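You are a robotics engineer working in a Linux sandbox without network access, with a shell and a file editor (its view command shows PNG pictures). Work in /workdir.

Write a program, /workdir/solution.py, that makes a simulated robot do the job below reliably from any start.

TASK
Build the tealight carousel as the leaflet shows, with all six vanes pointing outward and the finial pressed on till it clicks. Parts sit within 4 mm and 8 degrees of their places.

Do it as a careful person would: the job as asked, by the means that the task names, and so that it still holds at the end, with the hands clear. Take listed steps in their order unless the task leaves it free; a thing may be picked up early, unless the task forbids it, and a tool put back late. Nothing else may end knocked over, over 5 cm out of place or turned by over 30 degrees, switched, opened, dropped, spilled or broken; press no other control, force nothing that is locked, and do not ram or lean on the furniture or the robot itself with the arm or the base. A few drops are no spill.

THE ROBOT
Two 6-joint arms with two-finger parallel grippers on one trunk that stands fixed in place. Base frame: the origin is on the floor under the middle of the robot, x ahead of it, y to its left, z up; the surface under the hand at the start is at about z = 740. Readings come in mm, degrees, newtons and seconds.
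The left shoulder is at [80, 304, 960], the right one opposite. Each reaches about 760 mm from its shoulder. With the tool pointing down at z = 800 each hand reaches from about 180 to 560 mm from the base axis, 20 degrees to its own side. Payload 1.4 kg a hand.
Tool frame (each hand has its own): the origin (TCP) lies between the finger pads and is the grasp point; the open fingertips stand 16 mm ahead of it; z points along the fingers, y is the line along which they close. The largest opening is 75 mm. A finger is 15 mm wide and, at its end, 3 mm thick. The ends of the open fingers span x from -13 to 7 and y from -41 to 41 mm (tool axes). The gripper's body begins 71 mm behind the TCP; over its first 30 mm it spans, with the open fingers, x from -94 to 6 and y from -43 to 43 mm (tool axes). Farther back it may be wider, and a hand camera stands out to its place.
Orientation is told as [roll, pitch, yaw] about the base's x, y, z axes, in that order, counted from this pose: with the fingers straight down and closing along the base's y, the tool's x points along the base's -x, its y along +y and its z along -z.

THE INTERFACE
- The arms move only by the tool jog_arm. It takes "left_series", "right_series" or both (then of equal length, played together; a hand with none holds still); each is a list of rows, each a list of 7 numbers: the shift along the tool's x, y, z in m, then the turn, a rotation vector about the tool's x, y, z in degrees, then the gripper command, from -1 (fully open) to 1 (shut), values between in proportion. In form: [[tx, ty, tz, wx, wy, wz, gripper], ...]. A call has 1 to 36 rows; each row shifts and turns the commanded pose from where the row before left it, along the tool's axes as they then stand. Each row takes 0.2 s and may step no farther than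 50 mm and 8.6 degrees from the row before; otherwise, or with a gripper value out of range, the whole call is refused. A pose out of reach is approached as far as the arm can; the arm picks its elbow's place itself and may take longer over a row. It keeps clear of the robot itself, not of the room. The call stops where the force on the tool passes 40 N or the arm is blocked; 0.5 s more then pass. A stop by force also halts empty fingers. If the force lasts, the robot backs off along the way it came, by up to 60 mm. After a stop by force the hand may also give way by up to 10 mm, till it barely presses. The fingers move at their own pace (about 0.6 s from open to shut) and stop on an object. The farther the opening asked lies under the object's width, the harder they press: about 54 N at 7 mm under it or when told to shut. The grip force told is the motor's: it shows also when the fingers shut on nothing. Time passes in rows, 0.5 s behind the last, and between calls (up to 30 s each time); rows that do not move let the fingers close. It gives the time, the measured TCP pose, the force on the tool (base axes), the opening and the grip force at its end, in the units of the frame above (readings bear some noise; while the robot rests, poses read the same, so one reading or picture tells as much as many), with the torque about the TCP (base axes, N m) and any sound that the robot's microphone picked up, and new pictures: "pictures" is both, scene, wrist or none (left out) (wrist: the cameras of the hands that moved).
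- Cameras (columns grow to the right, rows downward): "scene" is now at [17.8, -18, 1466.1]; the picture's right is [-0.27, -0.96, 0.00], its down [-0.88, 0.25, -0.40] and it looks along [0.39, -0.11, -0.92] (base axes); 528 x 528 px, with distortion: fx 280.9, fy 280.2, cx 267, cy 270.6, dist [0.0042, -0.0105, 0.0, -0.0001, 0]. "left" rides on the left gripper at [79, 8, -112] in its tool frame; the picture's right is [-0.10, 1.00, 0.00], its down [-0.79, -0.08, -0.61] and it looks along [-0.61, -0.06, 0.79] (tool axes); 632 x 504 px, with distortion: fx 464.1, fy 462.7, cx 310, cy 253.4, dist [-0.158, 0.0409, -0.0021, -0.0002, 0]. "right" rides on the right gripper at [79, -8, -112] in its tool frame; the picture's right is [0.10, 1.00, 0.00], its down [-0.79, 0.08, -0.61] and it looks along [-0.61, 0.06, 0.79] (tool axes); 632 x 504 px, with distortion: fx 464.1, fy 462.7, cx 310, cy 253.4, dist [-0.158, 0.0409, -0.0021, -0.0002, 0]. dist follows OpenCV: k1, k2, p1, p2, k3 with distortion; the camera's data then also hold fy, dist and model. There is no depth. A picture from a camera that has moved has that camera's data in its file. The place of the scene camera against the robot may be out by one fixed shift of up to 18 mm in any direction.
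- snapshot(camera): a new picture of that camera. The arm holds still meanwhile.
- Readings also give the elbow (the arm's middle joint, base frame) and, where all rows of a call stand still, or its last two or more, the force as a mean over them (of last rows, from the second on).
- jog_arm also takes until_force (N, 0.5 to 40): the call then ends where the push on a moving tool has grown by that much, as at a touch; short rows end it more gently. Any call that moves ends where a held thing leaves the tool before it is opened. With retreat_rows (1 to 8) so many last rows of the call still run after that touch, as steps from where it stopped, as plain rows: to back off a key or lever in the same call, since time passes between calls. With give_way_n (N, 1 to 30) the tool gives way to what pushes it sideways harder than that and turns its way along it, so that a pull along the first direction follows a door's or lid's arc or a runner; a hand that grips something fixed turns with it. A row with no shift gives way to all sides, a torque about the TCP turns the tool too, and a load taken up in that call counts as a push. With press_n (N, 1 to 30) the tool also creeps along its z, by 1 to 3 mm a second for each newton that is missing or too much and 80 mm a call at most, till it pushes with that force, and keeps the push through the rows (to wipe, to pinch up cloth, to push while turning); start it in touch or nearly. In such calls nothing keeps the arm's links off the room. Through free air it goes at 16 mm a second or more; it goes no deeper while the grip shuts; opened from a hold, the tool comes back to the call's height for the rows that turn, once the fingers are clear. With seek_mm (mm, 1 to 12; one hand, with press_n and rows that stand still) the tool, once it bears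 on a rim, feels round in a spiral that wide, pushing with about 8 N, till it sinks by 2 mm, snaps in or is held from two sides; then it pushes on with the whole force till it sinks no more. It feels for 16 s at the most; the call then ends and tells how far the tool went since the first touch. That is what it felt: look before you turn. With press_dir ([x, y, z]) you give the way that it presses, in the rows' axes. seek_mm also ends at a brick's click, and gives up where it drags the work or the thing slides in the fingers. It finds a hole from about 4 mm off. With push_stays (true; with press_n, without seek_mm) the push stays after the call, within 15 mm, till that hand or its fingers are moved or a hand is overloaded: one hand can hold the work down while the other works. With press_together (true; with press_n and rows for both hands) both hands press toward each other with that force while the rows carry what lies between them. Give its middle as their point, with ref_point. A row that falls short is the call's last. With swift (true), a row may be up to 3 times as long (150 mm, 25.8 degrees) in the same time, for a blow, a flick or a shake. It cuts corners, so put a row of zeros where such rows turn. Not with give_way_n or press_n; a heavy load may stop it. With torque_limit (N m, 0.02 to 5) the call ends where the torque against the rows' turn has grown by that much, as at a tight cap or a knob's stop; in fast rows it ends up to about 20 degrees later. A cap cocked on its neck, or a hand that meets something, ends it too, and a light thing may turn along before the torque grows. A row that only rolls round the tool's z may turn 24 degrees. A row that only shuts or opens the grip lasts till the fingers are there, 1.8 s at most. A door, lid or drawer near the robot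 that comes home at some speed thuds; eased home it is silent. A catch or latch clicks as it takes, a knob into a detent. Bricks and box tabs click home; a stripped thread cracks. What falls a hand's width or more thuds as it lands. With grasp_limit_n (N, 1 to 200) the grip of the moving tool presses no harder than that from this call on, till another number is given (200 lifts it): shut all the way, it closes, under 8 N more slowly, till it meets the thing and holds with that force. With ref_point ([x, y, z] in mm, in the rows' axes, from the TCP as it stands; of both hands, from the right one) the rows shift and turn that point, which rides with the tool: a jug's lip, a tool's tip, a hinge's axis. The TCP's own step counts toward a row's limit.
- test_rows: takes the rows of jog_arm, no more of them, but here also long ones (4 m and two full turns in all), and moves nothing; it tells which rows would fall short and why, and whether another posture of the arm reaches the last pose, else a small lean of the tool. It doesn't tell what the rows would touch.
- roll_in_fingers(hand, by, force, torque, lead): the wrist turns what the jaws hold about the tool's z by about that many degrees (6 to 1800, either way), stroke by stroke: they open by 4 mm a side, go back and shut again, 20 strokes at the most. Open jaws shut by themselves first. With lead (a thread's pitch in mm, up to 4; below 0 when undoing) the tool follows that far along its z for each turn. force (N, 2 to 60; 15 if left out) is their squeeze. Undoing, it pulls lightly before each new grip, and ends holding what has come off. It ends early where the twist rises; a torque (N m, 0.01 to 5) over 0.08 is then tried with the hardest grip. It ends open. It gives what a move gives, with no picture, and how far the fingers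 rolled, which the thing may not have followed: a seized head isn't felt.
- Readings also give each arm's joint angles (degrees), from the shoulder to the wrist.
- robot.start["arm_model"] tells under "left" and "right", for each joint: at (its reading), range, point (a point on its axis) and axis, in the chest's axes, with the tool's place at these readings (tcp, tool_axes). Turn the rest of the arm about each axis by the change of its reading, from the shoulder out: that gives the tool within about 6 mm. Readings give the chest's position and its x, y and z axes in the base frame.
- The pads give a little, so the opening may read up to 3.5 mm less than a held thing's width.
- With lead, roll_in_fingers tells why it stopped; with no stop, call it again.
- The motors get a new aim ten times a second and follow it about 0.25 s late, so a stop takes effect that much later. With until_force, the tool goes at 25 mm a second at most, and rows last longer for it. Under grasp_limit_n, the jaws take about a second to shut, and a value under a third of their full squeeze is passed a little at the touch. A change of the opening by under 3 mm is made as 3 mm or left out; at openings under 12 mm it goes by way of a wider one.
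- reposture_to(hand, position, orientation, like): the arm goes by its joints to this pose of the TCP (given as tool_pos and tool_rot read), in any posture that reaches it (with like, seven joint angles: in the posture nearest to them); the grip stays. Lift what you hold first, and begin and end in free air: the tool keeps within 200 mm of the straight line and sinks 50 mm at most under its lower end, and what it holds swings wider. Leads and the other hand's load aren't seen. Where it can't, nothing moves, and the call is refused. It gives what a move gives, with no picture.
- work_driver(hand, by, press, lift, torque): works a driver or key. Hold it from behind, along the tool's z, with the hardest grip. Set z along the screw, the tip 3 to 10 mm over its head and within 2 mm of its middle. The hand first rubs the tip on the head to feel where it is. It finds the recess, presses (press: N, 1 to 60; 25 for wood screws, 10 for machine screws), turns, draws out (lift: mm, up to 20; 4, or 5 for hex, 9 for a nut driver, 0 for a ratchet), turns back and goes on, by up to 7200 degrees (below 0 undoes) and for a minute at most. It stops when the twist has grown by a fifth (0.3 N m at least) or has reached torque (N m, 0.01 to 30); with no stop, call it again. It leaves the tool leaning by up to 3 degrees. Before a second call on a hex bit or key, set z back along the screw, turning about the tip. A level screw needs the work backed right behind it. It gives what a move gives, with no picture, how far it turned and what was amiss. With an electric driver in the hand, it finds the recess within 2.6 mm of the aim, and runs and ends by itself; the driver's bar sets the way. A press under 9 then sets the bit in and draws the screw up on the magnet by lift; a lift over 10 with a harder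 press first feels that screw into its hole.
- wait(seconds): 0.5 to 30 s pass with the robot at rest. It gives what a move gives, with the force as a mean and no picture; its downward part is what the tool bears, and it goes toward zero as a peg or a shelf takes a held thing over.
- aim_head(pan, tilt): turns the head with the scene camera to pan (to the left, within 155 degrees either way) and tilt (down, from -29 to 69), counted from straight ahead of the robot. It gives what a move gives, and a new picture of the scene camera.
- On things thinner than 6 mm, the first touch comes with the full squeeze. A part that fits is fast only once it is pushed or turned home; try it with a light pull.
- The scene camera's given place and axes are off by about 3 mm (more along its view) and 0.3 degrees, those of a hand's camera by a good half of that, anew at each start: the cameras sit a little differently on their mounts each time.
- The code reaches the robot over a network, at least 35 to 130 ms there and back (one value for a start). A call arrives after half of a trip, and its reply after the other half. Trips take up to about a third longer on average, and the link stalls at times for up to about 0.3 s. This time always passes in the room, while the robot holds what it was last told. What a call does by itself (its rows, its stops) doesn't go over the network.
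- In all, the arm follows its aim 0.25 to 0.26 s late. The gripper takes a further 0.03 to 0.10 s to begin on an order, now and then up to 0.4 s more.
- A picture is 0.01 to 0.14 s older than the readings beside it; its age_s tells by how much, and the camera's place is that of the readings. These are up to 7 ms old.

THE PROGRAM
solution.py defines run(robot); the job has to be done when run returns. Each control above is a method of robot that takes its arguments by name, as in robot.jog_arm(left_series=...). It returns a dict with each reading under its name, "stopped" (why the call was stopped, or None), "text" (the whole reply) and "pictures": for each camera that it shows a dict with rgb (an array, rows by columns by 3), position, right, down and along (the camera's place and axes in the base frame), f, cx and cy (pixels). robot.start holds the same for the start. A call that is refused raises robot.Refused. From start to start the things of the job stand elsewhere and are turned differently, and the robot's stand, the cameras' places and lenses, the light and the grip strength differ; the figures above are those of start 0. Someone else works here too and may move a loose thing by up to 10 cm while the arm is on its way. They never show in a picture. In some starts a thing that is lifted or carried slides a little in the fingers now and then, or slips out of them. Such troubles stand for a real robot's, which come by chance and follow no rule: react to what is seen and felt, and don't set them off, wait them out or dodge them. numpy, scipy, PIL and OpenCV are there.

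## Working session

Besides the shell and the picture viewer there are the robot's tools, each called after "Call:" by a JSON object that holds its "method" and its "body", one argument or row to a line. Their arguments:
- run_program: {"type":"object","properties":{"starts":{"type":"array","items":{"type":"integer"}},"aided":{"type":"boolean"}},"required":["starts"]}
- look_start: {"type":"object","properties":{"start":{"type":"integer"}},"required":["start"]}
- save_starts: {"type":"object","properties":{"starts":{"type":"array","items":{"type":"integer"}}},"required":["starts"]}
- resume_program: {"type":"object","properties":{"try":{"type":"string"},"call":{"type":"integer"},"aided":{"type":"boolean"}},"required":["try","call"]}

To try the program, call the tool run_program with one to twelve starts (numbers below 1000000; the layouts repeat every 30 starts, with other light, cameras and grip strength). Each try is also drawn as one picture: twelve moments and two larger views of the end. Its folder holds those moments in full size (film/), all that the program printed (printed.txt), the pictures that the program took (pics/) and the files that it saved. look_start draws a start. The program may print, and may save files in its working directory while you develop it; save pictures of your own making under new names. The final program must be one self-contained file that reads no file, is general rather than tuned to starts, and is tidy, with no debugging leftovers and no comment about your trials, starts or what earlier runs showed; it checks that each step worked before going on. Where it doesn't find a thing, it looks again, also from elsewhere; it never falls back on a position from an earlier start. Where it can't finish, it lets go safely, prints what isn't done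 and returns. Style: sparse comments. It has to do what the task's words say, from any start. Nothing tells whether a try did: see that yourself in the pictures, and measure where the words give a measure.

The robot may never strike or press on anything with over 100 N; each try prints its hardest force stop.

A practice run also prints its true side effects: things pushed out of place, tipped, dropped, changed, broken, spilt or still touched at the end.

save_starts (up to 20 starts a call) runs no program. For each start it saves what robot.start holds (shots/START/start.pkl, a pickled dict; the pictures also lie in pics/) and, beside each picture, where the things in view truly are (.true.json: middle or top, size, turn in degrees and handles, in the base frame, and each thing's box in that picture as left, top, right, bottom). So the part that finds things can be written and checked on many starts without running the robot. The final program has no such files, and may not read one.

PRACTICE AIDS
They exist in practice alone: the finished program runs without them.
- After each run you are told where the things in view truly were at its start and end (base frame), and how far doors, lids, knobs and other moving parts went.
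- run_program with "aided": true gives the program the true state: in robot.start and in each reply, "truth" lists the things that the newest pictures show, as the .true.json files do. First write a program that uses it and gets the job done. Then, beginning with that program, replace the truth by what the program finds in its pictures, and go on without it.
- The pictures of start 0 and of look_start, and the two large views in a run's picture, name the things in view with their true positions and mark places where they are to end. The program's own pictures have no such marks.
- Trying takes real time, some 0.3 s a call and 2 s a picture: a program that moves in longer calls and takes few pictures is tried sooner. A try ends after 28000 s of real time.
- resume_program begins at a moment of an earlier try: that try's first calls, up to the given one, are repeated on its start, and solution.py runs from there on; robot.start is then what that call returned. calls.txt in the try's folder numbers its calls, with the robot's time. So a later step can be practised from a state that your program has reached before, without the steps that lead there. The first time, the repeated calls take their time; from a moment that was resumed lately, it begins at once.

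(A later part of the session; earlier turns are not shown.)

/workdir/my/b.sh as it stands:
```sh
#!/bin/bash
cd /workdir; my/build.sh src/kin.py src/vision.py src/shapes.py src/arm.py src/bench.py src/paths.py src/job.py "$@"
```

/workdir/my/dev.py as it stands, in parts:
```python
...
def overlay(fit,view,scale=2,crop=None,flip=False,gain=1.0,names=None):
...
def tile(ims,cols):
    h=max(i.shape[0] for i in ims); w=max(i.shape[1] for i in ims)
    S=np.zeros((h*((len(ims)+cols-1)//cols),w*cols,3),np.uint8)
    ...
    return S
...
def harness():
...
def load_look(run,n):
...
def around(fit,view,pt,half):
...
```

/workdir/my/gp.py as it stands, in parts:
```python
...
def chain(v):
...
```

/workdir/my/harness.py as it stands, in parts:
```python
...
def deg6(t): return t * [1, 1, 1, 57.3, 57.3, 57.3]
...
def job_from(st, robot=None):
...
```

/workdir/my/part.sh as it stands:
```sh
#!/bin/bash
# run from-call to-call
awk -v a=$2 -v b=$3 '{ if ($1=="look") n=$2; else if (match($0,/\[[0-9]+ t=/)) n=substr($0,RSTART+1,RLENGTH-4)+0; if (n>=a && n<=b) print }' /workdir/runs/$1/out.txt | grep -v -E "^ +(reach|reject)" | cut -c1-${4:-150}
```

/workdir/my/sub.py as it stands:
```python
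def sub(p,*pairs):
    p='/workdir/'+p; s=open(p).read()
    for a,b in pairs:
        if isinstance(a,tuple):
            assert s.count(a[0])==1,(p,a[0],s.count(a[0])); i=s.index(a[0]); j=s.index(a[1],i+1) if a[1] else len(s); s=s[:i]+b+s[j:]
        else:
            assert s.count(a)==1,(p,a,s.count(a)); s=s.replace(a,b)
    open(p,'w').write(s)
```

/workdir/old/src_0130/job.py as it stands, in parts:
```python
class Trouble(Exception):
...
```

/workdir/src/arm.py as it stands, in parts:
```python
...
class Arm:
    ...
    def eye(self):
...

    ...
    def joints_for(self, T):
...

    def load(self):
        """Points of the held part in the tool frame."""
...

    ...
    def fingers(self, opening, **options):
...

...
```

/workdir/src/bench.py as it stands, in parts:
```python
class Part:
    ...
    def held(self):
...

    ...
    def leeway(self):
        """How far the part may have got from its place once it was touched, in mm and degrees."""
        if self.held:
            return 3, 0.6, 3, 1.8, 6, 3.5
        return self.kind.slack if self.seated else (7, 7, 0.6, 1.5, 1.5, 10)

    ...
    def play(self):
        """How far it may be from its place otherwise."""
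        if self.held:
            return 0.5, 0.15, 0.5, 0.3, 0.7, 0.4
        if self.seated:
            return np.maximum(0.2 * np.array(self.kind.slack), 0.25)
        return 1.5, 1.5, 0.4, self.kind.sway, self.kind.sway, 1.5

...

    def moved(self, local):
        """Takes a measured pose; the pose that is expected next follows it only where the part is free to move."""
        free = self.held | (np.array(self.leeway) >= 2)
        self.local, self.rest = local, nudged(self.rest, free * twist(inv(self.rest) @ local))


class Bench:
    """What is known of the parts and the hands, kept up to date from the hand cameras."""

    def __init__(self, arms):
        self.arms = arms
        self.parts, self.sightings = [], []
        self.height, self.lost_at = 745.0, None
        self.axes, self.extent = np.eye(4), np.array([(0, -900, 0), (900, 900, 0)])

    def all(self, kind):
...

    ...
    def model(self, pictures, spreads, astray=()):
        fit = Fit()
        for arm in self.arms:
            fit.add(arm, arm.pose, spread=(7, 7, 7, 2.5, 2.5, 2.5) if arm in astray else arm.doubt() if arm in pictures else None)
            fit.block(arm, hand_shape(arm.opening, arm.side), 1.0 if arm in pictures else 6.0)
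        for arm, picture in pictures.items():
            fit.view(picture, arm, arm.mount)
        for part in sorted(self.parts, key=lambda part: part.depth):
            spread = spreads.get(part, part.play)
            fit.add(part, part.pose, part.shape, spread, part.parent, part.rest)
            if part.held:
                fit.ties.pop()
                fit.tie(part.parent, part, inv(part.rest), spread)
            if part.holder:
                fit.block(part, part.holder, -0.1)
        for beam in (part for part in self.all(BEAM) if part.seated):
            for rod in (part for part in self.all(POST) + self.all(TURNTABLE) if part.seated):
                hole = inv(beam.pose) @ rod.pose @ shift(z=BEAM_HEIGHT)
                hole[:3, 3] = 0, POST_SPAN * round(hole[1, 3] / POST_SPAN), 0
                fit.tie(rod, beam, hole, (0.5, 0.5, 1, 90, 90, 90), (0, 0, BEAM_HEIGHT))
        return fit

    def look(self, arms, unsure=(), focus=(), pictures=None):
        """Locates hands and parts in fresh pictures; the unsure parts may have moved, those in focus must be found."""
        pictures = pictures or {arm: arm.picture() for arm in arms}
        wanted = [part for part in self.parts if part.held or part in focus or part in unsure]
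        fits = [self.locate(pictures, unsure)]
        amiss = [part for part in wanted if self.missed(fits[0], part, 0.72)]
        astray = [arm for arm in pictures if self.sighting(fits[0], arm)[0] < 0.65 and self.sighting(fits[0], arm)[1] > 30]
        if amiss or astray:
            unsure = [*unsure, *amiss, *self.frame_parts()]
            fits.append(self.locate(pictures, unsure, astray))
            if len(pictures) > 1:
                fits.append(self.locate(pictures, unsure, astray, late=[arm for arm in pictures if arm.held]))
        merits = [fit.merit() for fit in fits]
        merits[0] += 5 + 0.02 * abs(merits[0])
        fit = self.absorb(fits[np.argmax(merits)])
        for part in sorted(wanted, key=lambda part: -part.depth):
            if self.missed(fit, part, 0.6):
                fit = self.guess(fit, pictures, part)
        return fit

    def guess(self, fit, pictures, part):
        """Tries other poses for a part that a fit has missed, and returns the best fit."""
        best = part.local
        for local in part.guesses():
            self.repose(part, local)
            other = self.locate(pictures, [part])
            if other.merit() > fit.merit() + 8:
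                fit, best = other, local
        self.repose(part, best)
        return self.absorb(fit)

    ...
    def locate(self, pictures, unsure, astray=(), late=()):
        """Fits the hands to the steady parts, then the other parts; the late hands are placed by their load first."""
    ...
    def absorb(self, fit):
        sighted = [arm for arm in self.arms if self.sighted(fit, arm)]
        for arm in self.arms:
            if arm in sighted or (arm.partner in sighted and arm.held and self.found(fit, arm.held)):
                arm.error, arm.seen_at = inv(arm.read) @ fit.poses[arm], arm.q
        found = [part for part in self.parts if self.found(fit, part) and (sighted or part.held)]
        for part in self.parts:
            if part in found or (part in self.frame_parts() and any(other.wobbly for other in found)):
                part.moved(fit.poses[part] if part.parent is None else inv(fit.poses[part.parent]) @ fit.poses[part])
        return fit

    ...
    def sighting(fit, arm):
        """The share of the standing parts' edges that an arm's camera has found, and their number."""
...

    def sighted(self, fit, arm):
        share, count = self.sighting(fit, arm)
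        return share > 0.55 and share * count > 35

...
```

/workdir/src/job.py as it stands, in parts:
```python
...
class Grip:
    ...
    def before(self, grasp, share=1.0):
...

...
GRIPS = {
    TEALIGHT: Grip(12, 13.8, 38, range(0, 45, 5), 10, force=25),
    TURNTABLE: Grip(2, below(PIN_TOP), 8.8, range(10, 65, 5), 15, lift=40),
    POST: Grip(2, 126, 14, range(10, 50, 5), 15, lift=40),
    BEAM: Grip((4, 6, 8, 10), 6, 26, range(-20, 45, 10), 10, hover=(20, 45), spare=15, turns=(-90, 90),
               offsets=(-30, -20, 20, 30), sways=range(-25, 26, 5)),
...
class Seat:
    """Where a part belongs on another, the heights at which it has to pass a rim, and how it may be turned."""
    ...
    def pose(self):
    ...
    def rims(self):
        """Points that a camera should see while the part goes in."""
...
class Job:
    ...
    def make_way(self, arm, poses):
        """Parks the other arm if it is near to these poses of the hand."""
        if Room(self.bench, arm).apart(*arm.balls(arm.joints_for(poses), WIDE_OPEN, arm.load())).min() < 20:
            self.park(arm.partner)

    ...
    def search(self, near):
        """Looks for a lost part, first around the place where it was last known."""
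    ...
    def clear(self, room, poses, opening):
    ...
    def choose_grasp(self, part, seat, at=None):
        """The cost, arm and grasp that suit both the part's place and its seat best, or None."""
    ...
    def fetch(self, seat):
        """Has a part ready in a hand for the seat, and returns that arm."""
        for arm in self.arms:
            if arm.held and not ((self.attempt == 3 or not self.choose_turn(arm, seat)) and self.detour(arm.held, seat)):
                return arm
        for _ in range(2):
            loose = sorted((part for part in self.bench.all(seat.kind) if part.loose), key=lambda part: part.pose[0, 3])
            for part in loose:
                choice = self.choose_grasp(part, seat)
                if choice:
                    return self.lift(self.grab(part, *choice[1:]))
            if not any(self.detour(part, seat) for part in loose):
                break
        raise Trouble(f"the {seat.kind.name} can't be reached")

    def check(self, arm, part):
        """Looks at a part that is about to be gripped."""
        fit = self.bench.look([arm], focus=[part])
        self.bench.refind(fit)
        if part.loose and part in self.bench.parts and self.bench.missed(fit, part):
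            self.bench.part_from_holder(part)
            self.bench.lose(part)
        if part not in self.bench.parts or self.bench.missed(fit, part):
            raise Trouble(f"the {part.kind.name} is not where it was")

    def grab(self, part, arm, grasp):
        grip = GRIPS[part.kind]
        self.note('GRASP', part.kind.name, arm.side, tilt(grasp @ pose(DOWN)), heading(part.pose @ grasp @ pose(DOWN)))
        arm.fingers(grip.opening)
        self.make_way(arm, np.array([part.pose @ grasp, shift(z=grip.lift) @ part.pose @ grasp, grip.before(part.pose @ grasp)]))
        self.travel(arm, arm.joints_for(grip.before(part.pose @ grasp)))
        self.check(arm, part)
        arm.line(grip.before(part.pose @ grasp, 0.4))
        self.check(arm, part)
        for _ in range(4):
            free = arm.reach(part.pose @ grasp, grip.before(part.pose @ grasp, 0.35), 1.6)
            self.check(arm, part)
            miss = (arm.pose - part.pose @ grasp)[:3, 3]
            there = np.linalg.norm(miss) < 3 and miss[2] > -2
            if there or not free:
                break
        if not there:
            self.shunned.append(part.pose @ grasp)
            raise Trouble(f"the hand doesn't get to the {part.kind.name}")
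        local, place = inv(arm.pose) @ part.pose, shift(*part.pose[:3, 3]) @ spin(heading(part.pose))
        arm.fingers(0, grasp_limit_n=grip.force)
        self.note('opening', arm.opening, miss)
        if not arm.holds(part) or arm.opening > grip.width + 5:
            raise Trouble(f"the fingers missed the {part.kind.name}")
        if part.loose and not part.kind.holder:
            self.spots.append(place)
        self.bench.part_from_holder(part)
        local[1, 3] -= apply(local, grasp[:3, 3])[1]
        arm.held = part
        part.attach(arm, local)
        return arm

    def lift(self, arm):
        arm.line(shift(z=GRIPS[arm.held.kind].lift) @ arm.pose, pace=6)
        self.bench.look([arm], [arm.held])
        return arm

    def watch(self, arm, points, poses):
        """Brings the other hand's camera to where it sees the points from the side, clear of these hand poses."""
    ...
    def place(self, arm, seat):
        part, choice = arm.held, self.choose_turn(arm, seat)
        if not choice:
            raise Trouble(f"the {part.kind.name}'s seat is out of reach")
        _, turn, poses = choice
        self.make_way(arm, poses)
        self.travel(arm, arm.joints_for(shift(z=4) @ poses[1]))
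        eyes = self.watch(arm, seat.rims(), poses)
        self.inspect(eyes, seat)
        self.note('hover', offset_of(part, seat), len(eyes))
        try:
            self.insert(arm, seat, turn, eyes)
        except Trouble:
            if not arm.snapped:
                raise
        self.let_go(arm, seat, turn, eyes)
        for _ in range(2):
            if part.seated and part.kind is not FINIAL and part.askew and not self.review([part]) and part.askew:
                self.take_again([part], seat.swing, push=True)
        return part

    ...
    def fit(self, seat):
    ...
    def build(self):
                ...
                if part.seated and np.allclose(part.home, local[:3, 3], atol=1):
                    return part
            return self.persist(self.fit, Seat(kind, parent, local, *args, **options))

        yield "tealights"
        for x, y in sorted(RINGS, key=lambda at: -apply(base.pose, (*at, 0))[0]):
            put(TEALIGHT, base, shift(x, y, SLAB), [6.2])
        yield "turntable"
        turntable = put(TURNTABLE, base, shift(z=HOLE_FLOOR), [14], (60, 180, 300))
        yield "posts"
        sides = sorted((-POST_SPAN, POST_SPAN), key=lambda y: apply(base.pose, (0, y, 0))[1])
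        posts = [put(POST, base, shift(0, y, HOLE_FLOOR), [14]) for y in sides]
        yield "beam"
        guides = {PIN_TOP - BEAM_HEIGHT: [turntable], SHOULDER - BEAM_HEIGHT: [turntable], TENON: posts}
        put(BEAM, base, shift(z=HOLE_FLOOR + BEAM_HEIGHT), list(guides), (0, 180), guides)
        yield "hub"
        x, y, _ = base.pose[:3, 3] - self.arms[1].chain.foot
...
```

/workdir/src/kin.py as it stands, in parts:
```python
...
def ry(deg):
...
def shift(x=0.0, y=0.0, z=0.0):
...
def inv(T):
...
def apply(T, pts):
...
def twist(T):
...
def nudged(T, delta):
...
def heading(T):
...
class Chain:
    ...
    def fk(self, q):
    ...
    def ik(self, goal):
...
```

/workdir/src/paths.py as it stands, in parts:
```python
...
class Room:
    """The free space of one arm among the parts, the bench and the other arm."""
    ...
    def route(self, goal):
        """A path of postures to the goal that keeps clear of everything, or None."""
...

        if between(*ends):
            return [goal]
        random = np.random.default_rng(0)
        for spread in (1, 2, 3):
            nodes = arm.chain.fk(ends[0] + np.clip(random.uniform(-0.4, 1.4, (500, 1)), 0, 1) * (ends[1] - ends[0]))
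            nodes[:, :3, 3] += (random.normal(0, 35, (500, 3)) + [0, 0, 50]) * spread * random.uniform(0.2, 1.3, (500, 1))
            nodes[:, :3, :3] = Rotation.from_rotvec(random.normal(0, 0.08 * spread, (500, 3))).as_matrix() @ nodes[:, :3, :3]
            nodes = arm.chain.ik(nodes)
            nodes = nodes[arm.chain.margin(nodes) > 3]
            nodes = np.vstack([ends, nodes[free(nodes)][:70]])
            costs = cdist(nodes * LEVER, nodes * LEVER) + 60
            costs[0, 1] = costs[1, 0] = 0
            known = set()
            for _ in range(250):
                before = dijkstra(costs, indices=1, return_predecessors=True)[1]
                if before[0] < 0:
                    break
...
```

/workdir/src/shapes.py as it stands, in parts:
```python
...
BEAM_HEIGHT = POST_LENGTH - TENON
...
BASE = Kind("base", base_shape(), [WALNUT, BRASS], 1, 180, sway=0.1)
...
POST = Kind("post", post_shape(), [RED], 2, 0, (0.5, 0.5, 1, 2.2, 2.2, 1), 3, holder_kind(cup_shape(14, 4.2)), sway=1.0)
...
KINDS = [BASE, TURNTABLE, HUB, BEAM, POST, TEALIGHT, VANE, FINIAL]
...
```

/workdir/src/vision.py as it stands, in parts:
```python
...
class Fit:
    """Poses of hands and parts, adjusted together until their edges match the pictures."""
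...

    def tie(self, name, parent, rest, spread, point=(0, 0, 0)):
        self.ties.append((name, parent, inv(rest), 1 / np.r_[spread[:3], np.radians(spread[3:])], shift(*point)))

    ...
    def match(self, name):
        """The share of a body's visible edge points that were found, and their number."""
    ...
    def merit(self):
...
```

```bash
cd /workdir && my/part.sh 028_start80 700 718 150 | grep -E "look|seen|poised"; grep -E "seen 10.9|sunk|END" runs/028_start80/out.txt | tail -5 | cut -c1-110; for r in 028_start9 028_start19 028_start20 028_start50 027_start13; do awk '/STEP finial/{f=1} f' runs/$r/out.txt | grep -E "seen|sunk|END" | cut -c1-40 | tr '\n' ' '; echo; done; cat > my/zoom.py <<'EOF'
exec(open('/workdir/my/dev.py').read()); harness()
run=sys.argv[1]; ims=[]; half=int(sys.argv[2])
for n in sys.argv[3:]:
    job,k=load_look(run,int(n)); fit=job.bench.look(**k); part=[a.held for a in job.arms if a.held][0]
    for v in fit.views:
        c=around(fit,v,apply(fit.poses[part],(0,0,0)),half)
        ims+=[overlay(fit,v,200/half,c,flip=True,gain=1.5)]
cv2.imwrite(W+'my/a.png',tile(ims,min(4,len(ims))))
EOF
python my/zoom.py 028_start80 60 712 715
```

```text
  look 701 r 228/246 d=3.4mm,1.3° 0.2s
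  look 703 r 226/235 d=0.6mm,0.2° 0.2s
  look 706 r 161/184 d=0.9mm,0.1° 0.2s
  look 709 r 171/172 d=0.5mm,0.0° held 0.96/45 [-1.1  0.1  2.9  0.1  1.  -0.2] 0.2s
  look 714 r 1172/1439 d=7.2mm,0.4° l 1808/2071 d=1.8mm,0.4° held 0.77/57 [-0.   0.   0.1 -0.  -0.1  0. ] 2.5s
  look 717 r 1451/1715 d=0.2mm,0.2° l 1788/2067 d=0.2mm,0.1° held 0.73/56 [-0.1 -0.   0.1  0.1 -0.1 -0. ] 1.4s
    poised 10.9 off [-0.16 -0.23 16.45] tilt [-0.18 -0.33] yaw -140.3 [ 0.   0.  10.9] 
    sunk off [4.93 4.07 1.18] tilt [-0.99 -0.98] yaw -20.0 
 END off [4.6  4.98 0.15] tilt [-0.02  0.34] yaw -21.1 (np.float64(0.9716981132075472), np.int64(106)) beam [ 
    seen 10.9 off [-0.24 -0.07  8.18] tilt [0.04 0.16] yaw -150.2 [ 0.   0.  10.9] 
    sunk off [ 0.06 -0.23  1.58] tilt [-0.41  1.45] yaw -150.1 
 END off [0.1  0.16 0.4 ] tilt [ 0.63 -0.72] yaw -150.0 (np.float64(0.8055555555555556), np.int64(108)) beam [
    sunk off [ 2.11 -0.08  0.56] tilt [-  END off [2.4  0.19 0.06] tilt [-0.36  0     seen 10.9 off [-0.14 -1.31 10.31] ti     seen 10.9 off [-0.01 -0.68 10.31] ti     seen 10.9 off [-0.88 -1.38 10.31] ti     seen 10.9 off [0.05 0.59 8.03] tilt      sunk off [0.09 0.51 1.79] tilt [-0.4  END off [0.2  0.2  0.13] tilt [0.14 0.0 
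    seen 10.9 off [0.34 0.3  8.04] tilt      sunk off [ 0.35 -0.19  1.64] tilt [-  END off [0.08 0.22 0.57] tilt [-0.53  0 
    seen 10.9 off [-0.43  1.78  8.52] ti     sunk off [-0.44  1.93  2.65] tilt [-  END off [-0.16  0.24  0.3 ] tilt [0.87  
    seen 10.9 off [-0.31  0.24  5.46] ti     sunk off [0.07 0.11 1.63] tilt [-0.4  END off [-0.15  0.23  0.32] tilt [0.38  
    sunk off [-1.27 -0.9   0.33] tilt [0  END off [-0.34 -1.86  0.31] tilt [-0.07     seen 10.9 off [ 0.58 -1.92 10.26] ti     seen 10.9 off [1.01 0.3  8.31] tilt      sunk off [0.63 0.24 1.6 ] tilt [-0.2  END off [-0.01  0.12  0.19] tilt [1.18  Traceback (most recent call last):
  File "/workdir/my/zoom.py", line 4, in <module>
    job,k=load_look(run,int(n)); fit=job.bench.look(**k); part=[a.held for a in job.arms if a.held][0]
          ~~~~~~~~~^^^^^^^^^^^^
  File "<string>", line 91, in load_look
FileNotFoundError: [Errno 2] No such file or directory: '/workdir/runs/028_start80/look_712.pkl'
```

```bash
cd /workdir && python my/zoom.py 028_start80 50 717 720; my/part.sh 028_start80 840 895 110 | grep -E "GRASP|held|seen|END" | cut -c1-130 | head -14
```

```text
  look 840 r 1425/1694 d=0.5mm,0.1° l 1782/2051 d=0.1mm,0.0° held 0.81/52 [ 0.  -0.  -0.   0.   0.1 -0. ] 2.5s
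  look 843 r 1456/1742 d=0.2mm,0.1° l 1754/2027 d=0.1mm,0.0° held 0.81/53 [-0.  0.  0. -0.  0.  0.] 2.4s
    seen 10.9 off [-0.    0.46 13.25] tilt [-0.92  2.54] yaw -140.0 [ 0.   0.  10.9] 
  look 849 r 139/161 d=10.6mm,0.7° l 249/289 d=2.2mm,0.8° held 0.77/62 [ 0.1  0.  -0.1  0.   0.2 -0. ] 0.7s
  look 855 r 51/71 d=2.2mm,0.5° l 203/219 d=0.1mm,0.1° held 0.84/64 [ 0.1 -0.  -0.2 -0.   0.2  0. ] 0.5s
  look 858 r 56/74 d=0.4mm,0.1° l 203/225 d=0.1mm,0.1° held 0.89/62 [ 0.1  0.  -0.1 -0.   0.   0. ] 0.5s
 END off [4.6  4.98 0.15] tilt [-0.02  0.34] yaw -21.1 (np.float64(0.9716981132075472), np.int64(106)) beam [ 
 GRASP finial right 20.0 62.32 [862 t=2077]
  look 873 r 35/35 d=0.0mm,0.0° held 1.00/49 [-1.   0.1  2.3  0.4  1.  -0.7] 0.2s
  look 877 r 1166/1353 d=10.9mm,1.0° l 1814/2078 d=2.3mm,0.7° held 0.70/74 [ 1.7 -0.1 -2.4 -0.  -1.8  0.4] 9.6
  look 880 r 1414/1685 d=0.4mm,0.1° l 1815/2076 d=0.1mm,0.1° held 0.65/63 [ 0.   0.  -0.1 -0.  -0.2  0. ] 5.0s
  look 883 r 1525/1786 d=0.2mm,0.1° l 1785/2041 d=0.1mm,0.1° held 0.71/72 [-0.1 -0.  -0.1  0.  -0.2 -0. ] 6.2s
    seen 10.9 off [-0.24 -0.07  8.18] tilt [0.04 0.16] yaw -150.2 [ 0.   0.  10.9] 
  look 887 r 1560/1799 d=0.3mm,0.1° l 1772/2033 d=0.2mm,0.0° held 0.75/67 [ 0.1 -0.  -0.1  0.  -0.2 -0. ] 2.3s
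```

View /workdir/my/a.png

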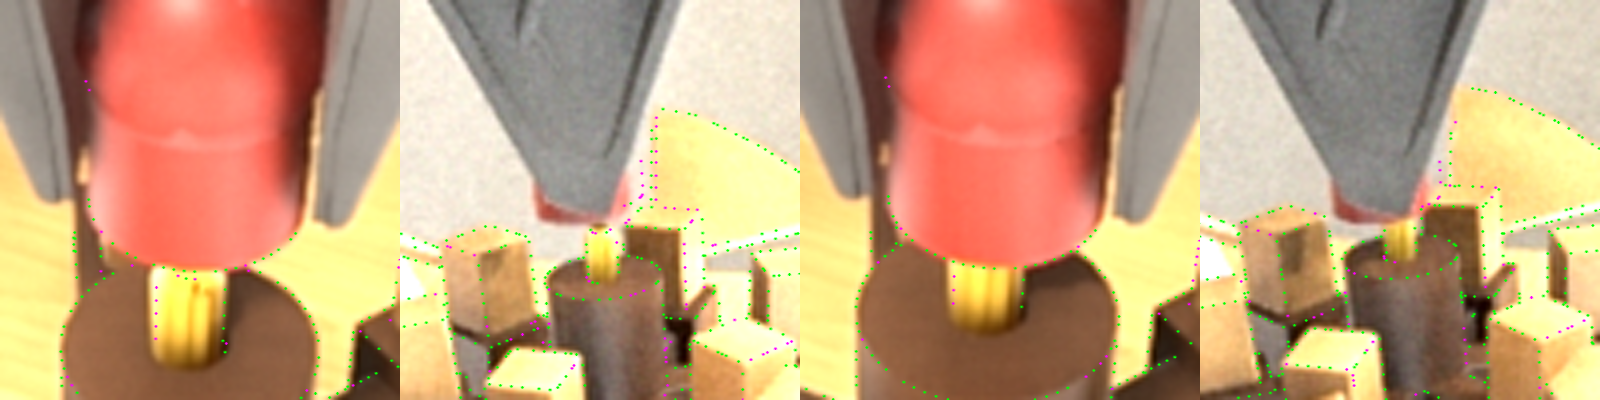

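```bash
cd /workdir && cat > my/depth.py <<'EOF'
import re,glob,sys,numpy as np,collections
S=collections.defaultdict(list); ax=np.array([-0.61,0,0.79]); tr=np.array([0.79,0,0.61])
for f in sorted(g for a in sys.argv[1:] for g in glob.glob(f'/workdir/runs/{a}*/out.txt')):
    rows=None
    for l in open(f):
        if 'GRASP' in l: kind=l.split()[1]; rows=[]
        m=re.search(r'look (\d+).* held [\d.]+/\d+ \[([^\]]*)\]',l)
        if m and rows is not None: rows.append(-np.array([float(x) for x in m.group(2).split()]))
        if ' END' in l and rows and len(rows)>2:
            t=np.sum(rows[:4],axis=0); S[kind].append([rows[0][:3]@ax,t[:3]@ax,t[:3]@tr,t[1],*t[3:]]); rows=None
for k,v in S.items():
    v=np.array(v); print(k,len(v),'first depth %.1f±%.1f | total depth %.1f±%.1f across %.1f±%.1f y %.1f±%.1f rx %.1f±%.1f ry %.1f±%.1f rz %.1f±%.1f'%tuple(np.c_[v.mean(0),v.std(0)].ravel()))
EOF
python my/depth.py 026 027 028
```

```text
vane 59 first depth 1.7±1.5 | total depth -0.3±0.8 across -0.2±0.5 y 0.1±0.1 rx 0.1±0.3 ry 0.1±1.6 rz -0.2±0.4
finial 13 first depth -1.0±1.0 | total depth 0.3±1.5 across -0.1±0.4 y -0.0±0.2 rx -0.3±0.2 ry -0.5±1.7 rz 0.5±0.7
tealight 40 first depth 2.1±1.5 | total depth -0.2±1.3 across 0.0±0.3 y -0.0±0.2 rx -0.0±0.4 ry -0.1±0.7 rz 0.1±0.6
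turntable 10 first depth -0.2±0.6 | total depth 0.1±1.1 across 1.6±3.7 y 0.1±0.1 rx 0.7±1.3 ry -0.1±0.9 rz 0.3±1.1
post 18 first depth -0.3±0.5 | total depth 0.2±0.4 across -0.0±0.1 y 0.0±0.1 rx -0.0±0.2 ry -0.1±0.3 rz -0.1±0.3
beam 8 first depth -0.3±0.4 | total depth -0.8±0.5 across -0.0±0.3 y -0.1±0.2 rx -1.3±1.2 ry 0.2±0.3 rz -0.1±0.4
hub 7 first depth -0.1±0.0 | total depth -0.1±0.0 across -0.2±0.2 y 0.1±0.0 rx 0.1±0.3 ry 0.2±0.2 rz 0.3±0.2
```

```bash
cd /workdir && python - <<'EOF'
exec(open('/workdir/my/sub.py').read())
sub('src/vision.py',
("def tie(self, name, parent, rest, spread, point=(0, 0, 0)):\n","def tie(self, name, parent, rest, spread, point=np.eye(4)):\n        \"\"\"Keeps a frame that is fixed to a body near to its rest against the parent.\"\"\"\n"),
("np.radians(spread[3:])], shift(*point)))","np.radians(spread[3:])], point))"))
sub('src/bench.py',
("            return 3, 0.6, 3, 1.8, 6, 3.5","            return 0.5, 0.6, 4, 1.8, 6, 3.5"),
("            return 0.5, 0.15, 0.5, 0.3, 0.7, 0.4","            return 0.2, 0.15, 0.5, 0.4, 0.9, 0.4"),
('''in mm and degrees."""
        if self.held:''','''in mm and degrees; in a hand, z is plumb."""
        if self.held:'''),
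("                fit.tie(part.parent, part, inv(part.rest), spread)","""                x, _, z = -part.parent.pose[2, :3]
                pinch = pose(ry(math.degrees(math.atan2(x, z))), (0, 0, 8))
                fit.tie(part.parent, part, inv(part.rest) @ pinch, spread, pinch)"""),
("(0.5, 0.5, 1, 90, 90, 90), (0, 0, BEAM_HEIGHT))","(0.5, 0.5, 1, 90, 90, 90), shift(z=BEAM_HEIGHT))"),
("        astray = [arm for arm in pictures if self.sighting(fits[0], arm)[0] < 0.65 and self.sighting(fits[0], arm)[1] > 30]\n","        astray = self.astray(fits[0])\n"),
('''        merits = [fit.merit() for fit in fits]
''','''            fits.append(self.relocate(max(fits, key=Fit.merit), pictures, unsure))
        merits = [fit.merit() for fit in fits]
'''),
('''    def guess(self, fit, pictures, part):''','''    def relocate(self, fit, pictures, unsure):
        """Starts afresh from where a fit has left the hands that are still astray, as long as that helps."""
        errors = {arm: arm.error for arm in pictures}
        while self.astray(fit, 0.75):
            for arm in pictures:
                arm.error = inv(arm.read) @ fit.poses[arm]
            other = self.locate(pictures, unsure, self.astray(fit, 0.75))
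            if other.merit() < fit.merit() + 10:
                break
            fit = other
        for arm, error in errors.items():
            arm.error = error
        return fit

    def guess(self, fit, pictures, part):'''),
('''    def sighted(self, fit, arm):''','''    def astray(self, fit, least=0.65):
        """The arms whose pictures disagree with the map."""
        return [arm for _, arm, _ in fit.views if self.sighting(fit, arm)[0] < least and self.sighting(fit, arm)[1] > 30]

    def sighted(self, fit, arm):'''),
('''                part.moved(fit.poses[part] if part.parent is None else inv(fit.poses[part.parent]) @ fit.poses[part])
''','''                local = fit.poses[part] if part.parent is None else inv(fit.poses[part.parent]) @ fit.poses[part]
                aside = [hits for (k, name), (hits, _) in fit.scores.items() if name is part and fit.views[k][1] is not part.parent]
                part.moved(local, sum(aside) > 10)
'''),
(('    def moved(self, local):','class Bench'),'''    def moved(self, local, aside):
        """Takes a measured pose, and expects it next time as far as the part is free to move; a hand's own camera,
        without a view from aside, can't tell how far away its load is."""
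        free = self.held | (np.array(self.leeway) >= 2)
        if aside or not self.held or np.abs(twist(inv(self.rest) @ local) * [1, 1, 1, 60, 60, 60]).max() > 2:
            self.rest = nudged(self.rest, free * twist(inv(self.rest) @ local))
        self.local = local


'''))
sub('src/paths.py',
('''            nodes = arm.chain.ik(nodes)
''','''            ways_out = [shift(z=up) @ T @ shift(z=-back) for T in arm.chain.fk(ends) for up in (0, 50, 110) for back in (20, 60)]
            nodes = arm.chain.ik(np.concatenate([ways_out, nodes]))
'''))
sub('src/job.py',
("self.bench.look([arm], [arm.held])\n","self.bench.look([arm])\n"),
('''            raise Trouble(f"the {part.kind.name} is not where it was")

    def grab(''','''            raise Trouble(f"the {part.kind.name} is not where it was")
        if self.bench.astray(fit, 0.55):
            raise Trouble(f"the {arm.side} hand has lost its bearings")

    def grab('''),
('''        arm.fingers(grip.opening)
''','''        self.shunned.append(part.pose @ grasp)
        arm.fingers(grip.opening)
'''),
('''            self.shunned.append(part.pose @ grasp)
            raise Trouble(f"the hand''','''            raise Trouble(f"the hand'''),
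('''        if part.loose and not part.kind.holder:
            self.spots''','''        self.shunned.clear()
        if part.loose and not part.kind.holder:
            self.spots'''),
(('            loose = sorted((part for part in self.bench.all(seat.kind)','            if not any(self.detour'),'''            loose = [part for part in self.bench.all(seat.kind) if part.loose]
            choices = [(*choice, part) for part in loose for choice in [self.choose_grasp(part, seat)] if choice]
            if choices:
                _, arm, grasp, part = min(choices, key=lambda choice: choice[0])
                return self.lift(self.grab(part, arm, grasp))
'''),
("arm.load())).min() < 20:","arm.load())).min() < 35:"),
('''        eyes = self.watch(arm, seat.rims(), poses)
        self.inspect''','''        foot = part.kind.sparse[np.linalg.norm(part.kind.sparse, axis=1) < 25]
        eyes = self.watch(arm, np.vstack([seat.rims(), apply(part.pose, foot)]), poses)
        self.inspect'''),
("[14], (60, 180, 300))","[14], heading(bench.axes) - heading(base.pose) + np.arange(0, 360, 120))"))
EOF
cat > my/t3.py <<'EOF'
exec(open('/workdir/my/dev.py').read()); harness()
for run,n in [('028_start20',17),('028_start50',22),('028_start50',168),('028_start50',176),('028_start50',187),('027_start13',177),('027_start13',196),('027_start13',200),('028_start19',609)]:
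    job,k=load_look(run,n); b=job.bench; arm=job.arms[1]; T=arm.pose; t0=time.time(); L=arm.held and arm.held.local
    fit=b.look(**k); print(run,n,np.round(b.sighting(fit,arm),2),deg6(twist(inv(T)@fit.poses[arm])),arm.held and (np.round(fit.match(arm.held),2),deg6(twist(arm.held.local@inv(L)))),f'{time.time()-t0:.1f}s')
job=job_from(pickle.load(open(W+'runs/028_start4/state_178.pkl','rb'))); b=job.bench; part=b.all(POST)[1]
c=job.choose_grasp(part,Seat(POST,b.all(BASE)[0],shift(0,-80,8),[14])); print(Room(b,c[1]).route(c[1].joints_for(GRIPS[POST].before(part.pose@c[2]))))
print([len(k.sparse[np.linalg.norm(k.sparse,axis=1)<25]) for k in KINDS])
EOF
python my/t3.py
```

```text
028_start20 17 [   0.84 1124.  ] [ -6.45 -17.87   3.76   2.3   -1.87  -0.17] None 2.8s
028_start50 22 [  0.67 576.  ] [ 0.1   0.47  0.51 -0.08 -0.01 -0.11] None 1.3s
028_start50 168 [  0.04 200.  ] [ 0.75  2.64 12.51  0.88  0.07  0.81] (array([  0.67, 563.  ]), array([ 2.35, -0.03,  2.75,  0.56, -1.49,  0.49])) 4.1s
028_start50 176 [  0.14 308.  ] [ 0.39  0.89 -0.45 -0.09 -0.37 -0.17] (array([  0.86, 561.  ]), array([0.06, 0.01, 0.12, 0.18, 0.85, 0.11])) 2.3s
028_start50 187 [  0.17 436.  ] [-0.3   0.36 -0.11 -0.54 -0.32 -0.37] (array([  0.89, 570.  ]), array([-0.02,  0.01,  0.02,  0.33,  0.2 ,  0.33])) 2.7s
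027_start13 177 [0. 0.] [10.75  9.58  8.67 -0.82 -0.8   1.6 ] (array([  0.54, 600.  ]), array([-0., -0.,  0.,  0.,  0.,  0.])) 5.0s
027_start13 196 [  0.14 141.  ] [-0.17  0.12 -0.25 -0.1  -0.08 -0.01] (array([  0.87, 577.  ]), array([-0.03,  0.01, -0.04, -0.06,  0.  , -0.06])) 2.1s
027_start13 200 [  0.48 318.  ] [ 0.14  1.48 -0.49 -0.   -0.08 -0.14] None 2.2s
028_start19 609 [  0.83 689.  ] [ 1.28  1.74  1.64  1.14  0.28 -0.29] (array([  0.71, 248.  ]), array([ 0.34, -0.11, -0.02, -0.09, -0.37, -0.12])) 5.8s
None
[30, 10, 50, 27, 11, 63, 32, 35]
```

```bash
cd /workdir && ls && wc -l src/*.py my/harness.py my/full.py my/stop.py && cat my/b.sh && cat my/stop.py my/full.py my/harness.py
```

```text
my
old
out.txt
pics
runs
shots
solution.py
src
start0
   196 src/arm.py
   386 src/bench.py
   643 src/job.py
   154 src/kin.py
   105 src/paths.py
   186 src/shapes.py
   399 src/vision.py
   110 my/harness.py
    12 my/full.py
     2 my/stop.py
  2193 total
#!/bin/bash
cd /workdir; my/build.sh src/kin.py src/vision.py src/shapes.py src/arm.py src/bench.py src/paths.py src/job.py "$@"
STOP_AT = None
RESUME = {}
def run(robot):
    t0 = time.time(); s = int(os.getcwd().split('start')[-1].split('_')[0])
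    if s in RESUME: job = STATE['job'] = resumed(robot, *RESUME[s])
    else: job = STATE['job'] = Job(Counted(robot))
    try:
        for step in job.build():
            log('STEP', step, job.robot.n, f'real {time.time() - t0:.0f} cpu {time.process_time():.0f}')
            if step == STOP_AT: break
    except Trouble as t:
        print('FAILED', step, t); log('FAILED', step, t)
        job.finish()
    print('undone', job.undone(), job.robot.n, f't {job.robot.t:.0f} real {time.time() - t0:.0f} cpu {time.process_time():.0f}')
import pickle, os, time, sys
np.set_printoptions(precision=2, suppress=True, linewidth=200)
cv2.setNumThreads(1)
OUT = open('out.txt', 'w', buffering=1)
def log(*a):
    print(*[np.round(x, 2) if isinstance(x, (float, np.floating)) else x for x in a], file=OUT)
class Counted:
    def __init__(self, robot, n=0):
        self._r, self.n, self.start, self.truth, self.t = robot, n, robot.start, None, 0
        self.Refused = robot.Refused
    def __getattr__(self, name):
        f = getattr(self._r, name)
        def call(**k):
            r = f(**k); self.n += 1
            if r.get('truth'): self.truth = {**(self.truth or {}), **{t['name']: t for t in r['truth']}}; self.fresh = [t['name'] for t in r['truth']]
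            if r.get('stopped'): log('  STOPPED', self.n, r['stopped'])
            if name != 'snapshot':
                self.t = r.get('time', self.t)
                extra = [l for l in r['text'].split('\n') if not l.startswith(('time:', 'left_', 'right_', 'chest ', 'head pan')) and l.strip() and 'joints allow' not in l]
                if extra: log('  text', self.n, ' | '.join(extra)[:400])
            return r
        return call
def deg6(t): return t * [1, 1, 1, 57.3, 57.3, 57.3]
def overlay(fit, view):
    pic = view[0]; im = cv2.resize(pic.rgb[:, :, ::-1], None, fx=1.5, fy=1.5, interpolation=cv2.INTER_CUBIC)
    for n in fit.shapes:
        p = fit.samples(view, n)
        if not len(p): continue
        uv, nr, _ = fit.imaged(view, n, p); off, w = pic.find_edges(uv, nr, p[:, 6:], 1.5)
        for (u, v), o, ww in zip(uv, off, w):
            cv2.circle(im, (int(((u + 0.5) * 1.5 - 0.5) * 16), int(((v + 0.5) * 1.5 - 0.5) * 16)), 8, (0, 255, 0) if abs(o) < 0.8 and ww > 0.25 else (255, 0, 255), -1, cv2.LINE_AA, 4)
    return im[::-1, ::-1]
STATE = {}
ALL = KINDS + [TURNTABLE.holder, POST.holder, VANE.holder, BEAM.holder]
def state_of(job):
    b = job.bench; names = {k: i for i, k in enumerate(ALL)}
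    ref = lambda p: None if p is None else p.side if isinstance(p, Arm) else b.parts.index(p)
    arms = [{**{k: v for k, v in vars(a).items() if k not in ('robot', 'chain', 'held', 'reply', 'partner')}, 'chain': vars(a.chain), 'held': ref(a.held)} for a in job.arms]
    parts = [{**{k: v for k, v in vars(p).items() if k not in ('shape',)}, 'kind': names[p.kind], 'holder': p.holder is not None, 'parent': ref(p.parent)} for p in b.parts]
    fixtures = []
    return dict(arms=arms, parts=parts, fixtures=fixtures, bench={k: v for k, v in vars(b).items() if k not in ('arms', 'parts', 'fixtures')}, n=getattr(job.robot, 'n', 0), spots=job.spots)
def job_from(st, robot=None):
    job = Job.__new__(Job); job.robot = robot; job.arms = []; job.spots = st.get('spots', []); job.doubted = []; job.unseen = []; job.shunned = []; job.attempt = 0; job.random = np.random.default_rng(0)
    for d in st['arms']:
        a = Arm.__new__(Arm); a.way = np.ones(6); vars(a).update(d); a.chain = Chain.__new__(Chain); vars(a.chain).update(d['chain']); a.robot = robot; job.arms.append(a)
    job.arms[0].partner, job.arms[1].partner = job.arms[::-1]
    b = job.bench = Bench(job.arms); vars(b).update(st['bench']); b.axes = st['bench'].get('frame', b.axes) if 'axes' not in st['bench'] else b.axes
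    job.spots = [s if np.ndim(s) == 2 else shift(*s, b.height) for s in job.spots]
    b.parts = [Part.__new__(Part) for _ in st['parts']]
    deref = lambda r: None if r is None else job.arms[r == 'right'] if isinstance(r, str) else b.parts[r]
    for p, d in zip(b.parts, st['parts']):
        vars(p).update({'home': d['rest'][:3, 3], **d}); p.kind = ALL[d['kind']]; p.shape = p.kind.shape; p.holder = p.kind.holder.shape if d['holder'] else None; p.parent = deref(d['parent'])
    for a in job.arms: a.held = deref(a.held)
    b.parts += [Part(KINDS[i].holder, shift(*T[:3, 3]) @ spin(heading(T))) for T, i in st['fixtures']]
    return job
def checkpoint(job, tag=''):
    pickle.dump(state_of(job), open(f'state_{job.robot.n}.pkl', 'wb'))
def resumed(robot, run, n):
    return job_from(pickle.load(open(f'/workdir/runs/{run}/state_{n}.pkl', 'rb')), Counted(robot, n))
_look = Bench.look
def traced_look(self, arms, unsure=(), focus=(), pictures=None, **k):
    job = STATE['job']; t0 = time.process_time()
    pictures = pictures or {arm: arm.picture() for arm in arms}
    before = {a: a.pose for a in arms}; held = {a.held: a.held.local for a in self.arms if a.held}
    st = state_of(job); st['unsure'] = [self.parts.index(p) for p in unsure]
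    st['focus'] = [self.parts.index(p) for p in focus]
    st['pictures'] = {a.side: {**{k: v for k, v in vars(p).items() if k not in ('soft', 'gradients', 'paints', 'rgb')}, 'png': cv2.imencode('.png', p.rgb)[1]} for a, p in pictures.items()}
    n = job.robot.n
    if STATE.get('keep', True): pickle.dump(st, open(f'look_{n}.pkl', 'wb'))
    fit = _look(self, arms, unsure, focus, pictures, **k)
    text = ''
    for i, (_, a, _) in enumerate(fit.views):
        h, c = np.sum([(0, 0)] + [s for (j, p), s in fit.scores.items() if j == i and not p.held], axis=0)
        d = deg6(twist(inv(before[a]) @ a.pose)); text += f' {a.side[0]} {h}/{c} d={np.linalg.norm(d[:3]):.1f}mm,{np.linalg.norm(d[3:]):.1f}°'
    for p, l in held.items(): text += f' held {fit.match(p)[0]:.2f}/{fit.match(p)[1]} {deg6(twist(l @ inv(p.local))).round(1)}'
    bad = [f'{p.kind.name}{self.parts.index(p)}:{fit.match(p)[0]:.2f}/{fit.match(p)[1]}' for p in self.parts if fit.match(p)[1] > 25 and fit.match(p)[0] < 0.6]
    log(f'  look {n}{text}', *bad, f'{time.process_time() - t0:.1f}s')
    return fit
Bench.look = traced_look
Arm.note = lambda self, *a: log('     ', *a)
def job_note(self, *a):
    log('' if a[0] in ('GRASP', 'END', 'TROUBLE', 'STEER', 'AGAIN', 'VERIFY') else '   ', *a, f'[{self.robot.n} t={self.robot.t:.0f}]' if a[0] in ('GRASP', 'END', 'TROUBLE') else '')
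    if a[0] in ('END', 'TROUBLE'): checkpoint(self)
    if a[0] in ('TROUBLE', 'AGAIN', 'VERIFY'): print(a[0], self.robot.n, *a[1:])
Job.note = job_note
Bench.note = lambda self, p, *a: log('      found' if a[-1] else '      reject', p.kind.name, p.pose[:2, 3].round(0), np.round(a[:-1], 2)) if a[-1] or a[0] > 0.55 else None
def truth_map(job, truth):
    t = [t for t in truth if t['name'] == 'carousel base'][0]
    M = pose(rz(wrap(t['yaw'] + 90, 180)), t['centre'][:2] + [749]); b = job.bench; b.height = 749.0
    L = [(BASE, 0, 0, 0)] + [(TEALIGHT, x, y, 0) for x in (-140, -68) for y in (165, 237)] + [(POST, -135, y, 0) for y in (310, 370)]
    L += [(TURNTABLE, 20, 330, 0), (HUB, 50, 195, 40), (FINIAL, 120, 270, 0), (BEAM, 125, -260, 0)] + [(VANE, x, y, 0) for x in (-150, -25) for y in (-180, -260, -340)]
    b.parts = [Part(k, M @ shift(x, y) @ spin(a) @ k.standing) for k, x, y, a in L]; b.measure_area()
def aided_start(robot):
    job = STATE['job'] = Job(Counted(robot))
    s = int(os.getcwd().split('start')[-1]) % 30
    import json, glob
    truth_map(job, [t for f in glob.glob(f'/workdir/shots/{s}/pics/*.true.json') for t in json.load(open(f))['things']])
    for a, y in zip(job.arms, (-35, 0)):
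        a.follow([a.joints_for(pointing(y, 0, np.r_[(a.chain.foot + rz(y) @ [235, 0, 0])[:2], 1010]))]); job.bench.look([a])
    return job
def offset_of(part, seat):
    T = inv(seat.pose) @ part.pose
    return f'off {T[:3, 3].round(2)} tilt {(T[:2, 2] * 57.3).round(2)} yaw {heading(T):.1f}'
def at_look(robot, run, n):
    job = STATE['job'] = job_from(pickle.load(open(f'/workdir/runs/{run}/look_{n}.pkl', 'rb')), Counted(robot, n))
    return job

def truly(robot, names=('top beam', 'spoked hub', 'tree turntable')):
    T = getattr(robot, 'truth', None) or {}
    return ' '.join(f"{n.split()[-1][:4]} {np.array(T[n]['centre'][:2])} {T[n]['yaw']}" for n in names if n in T and n in robot.fresh)
```

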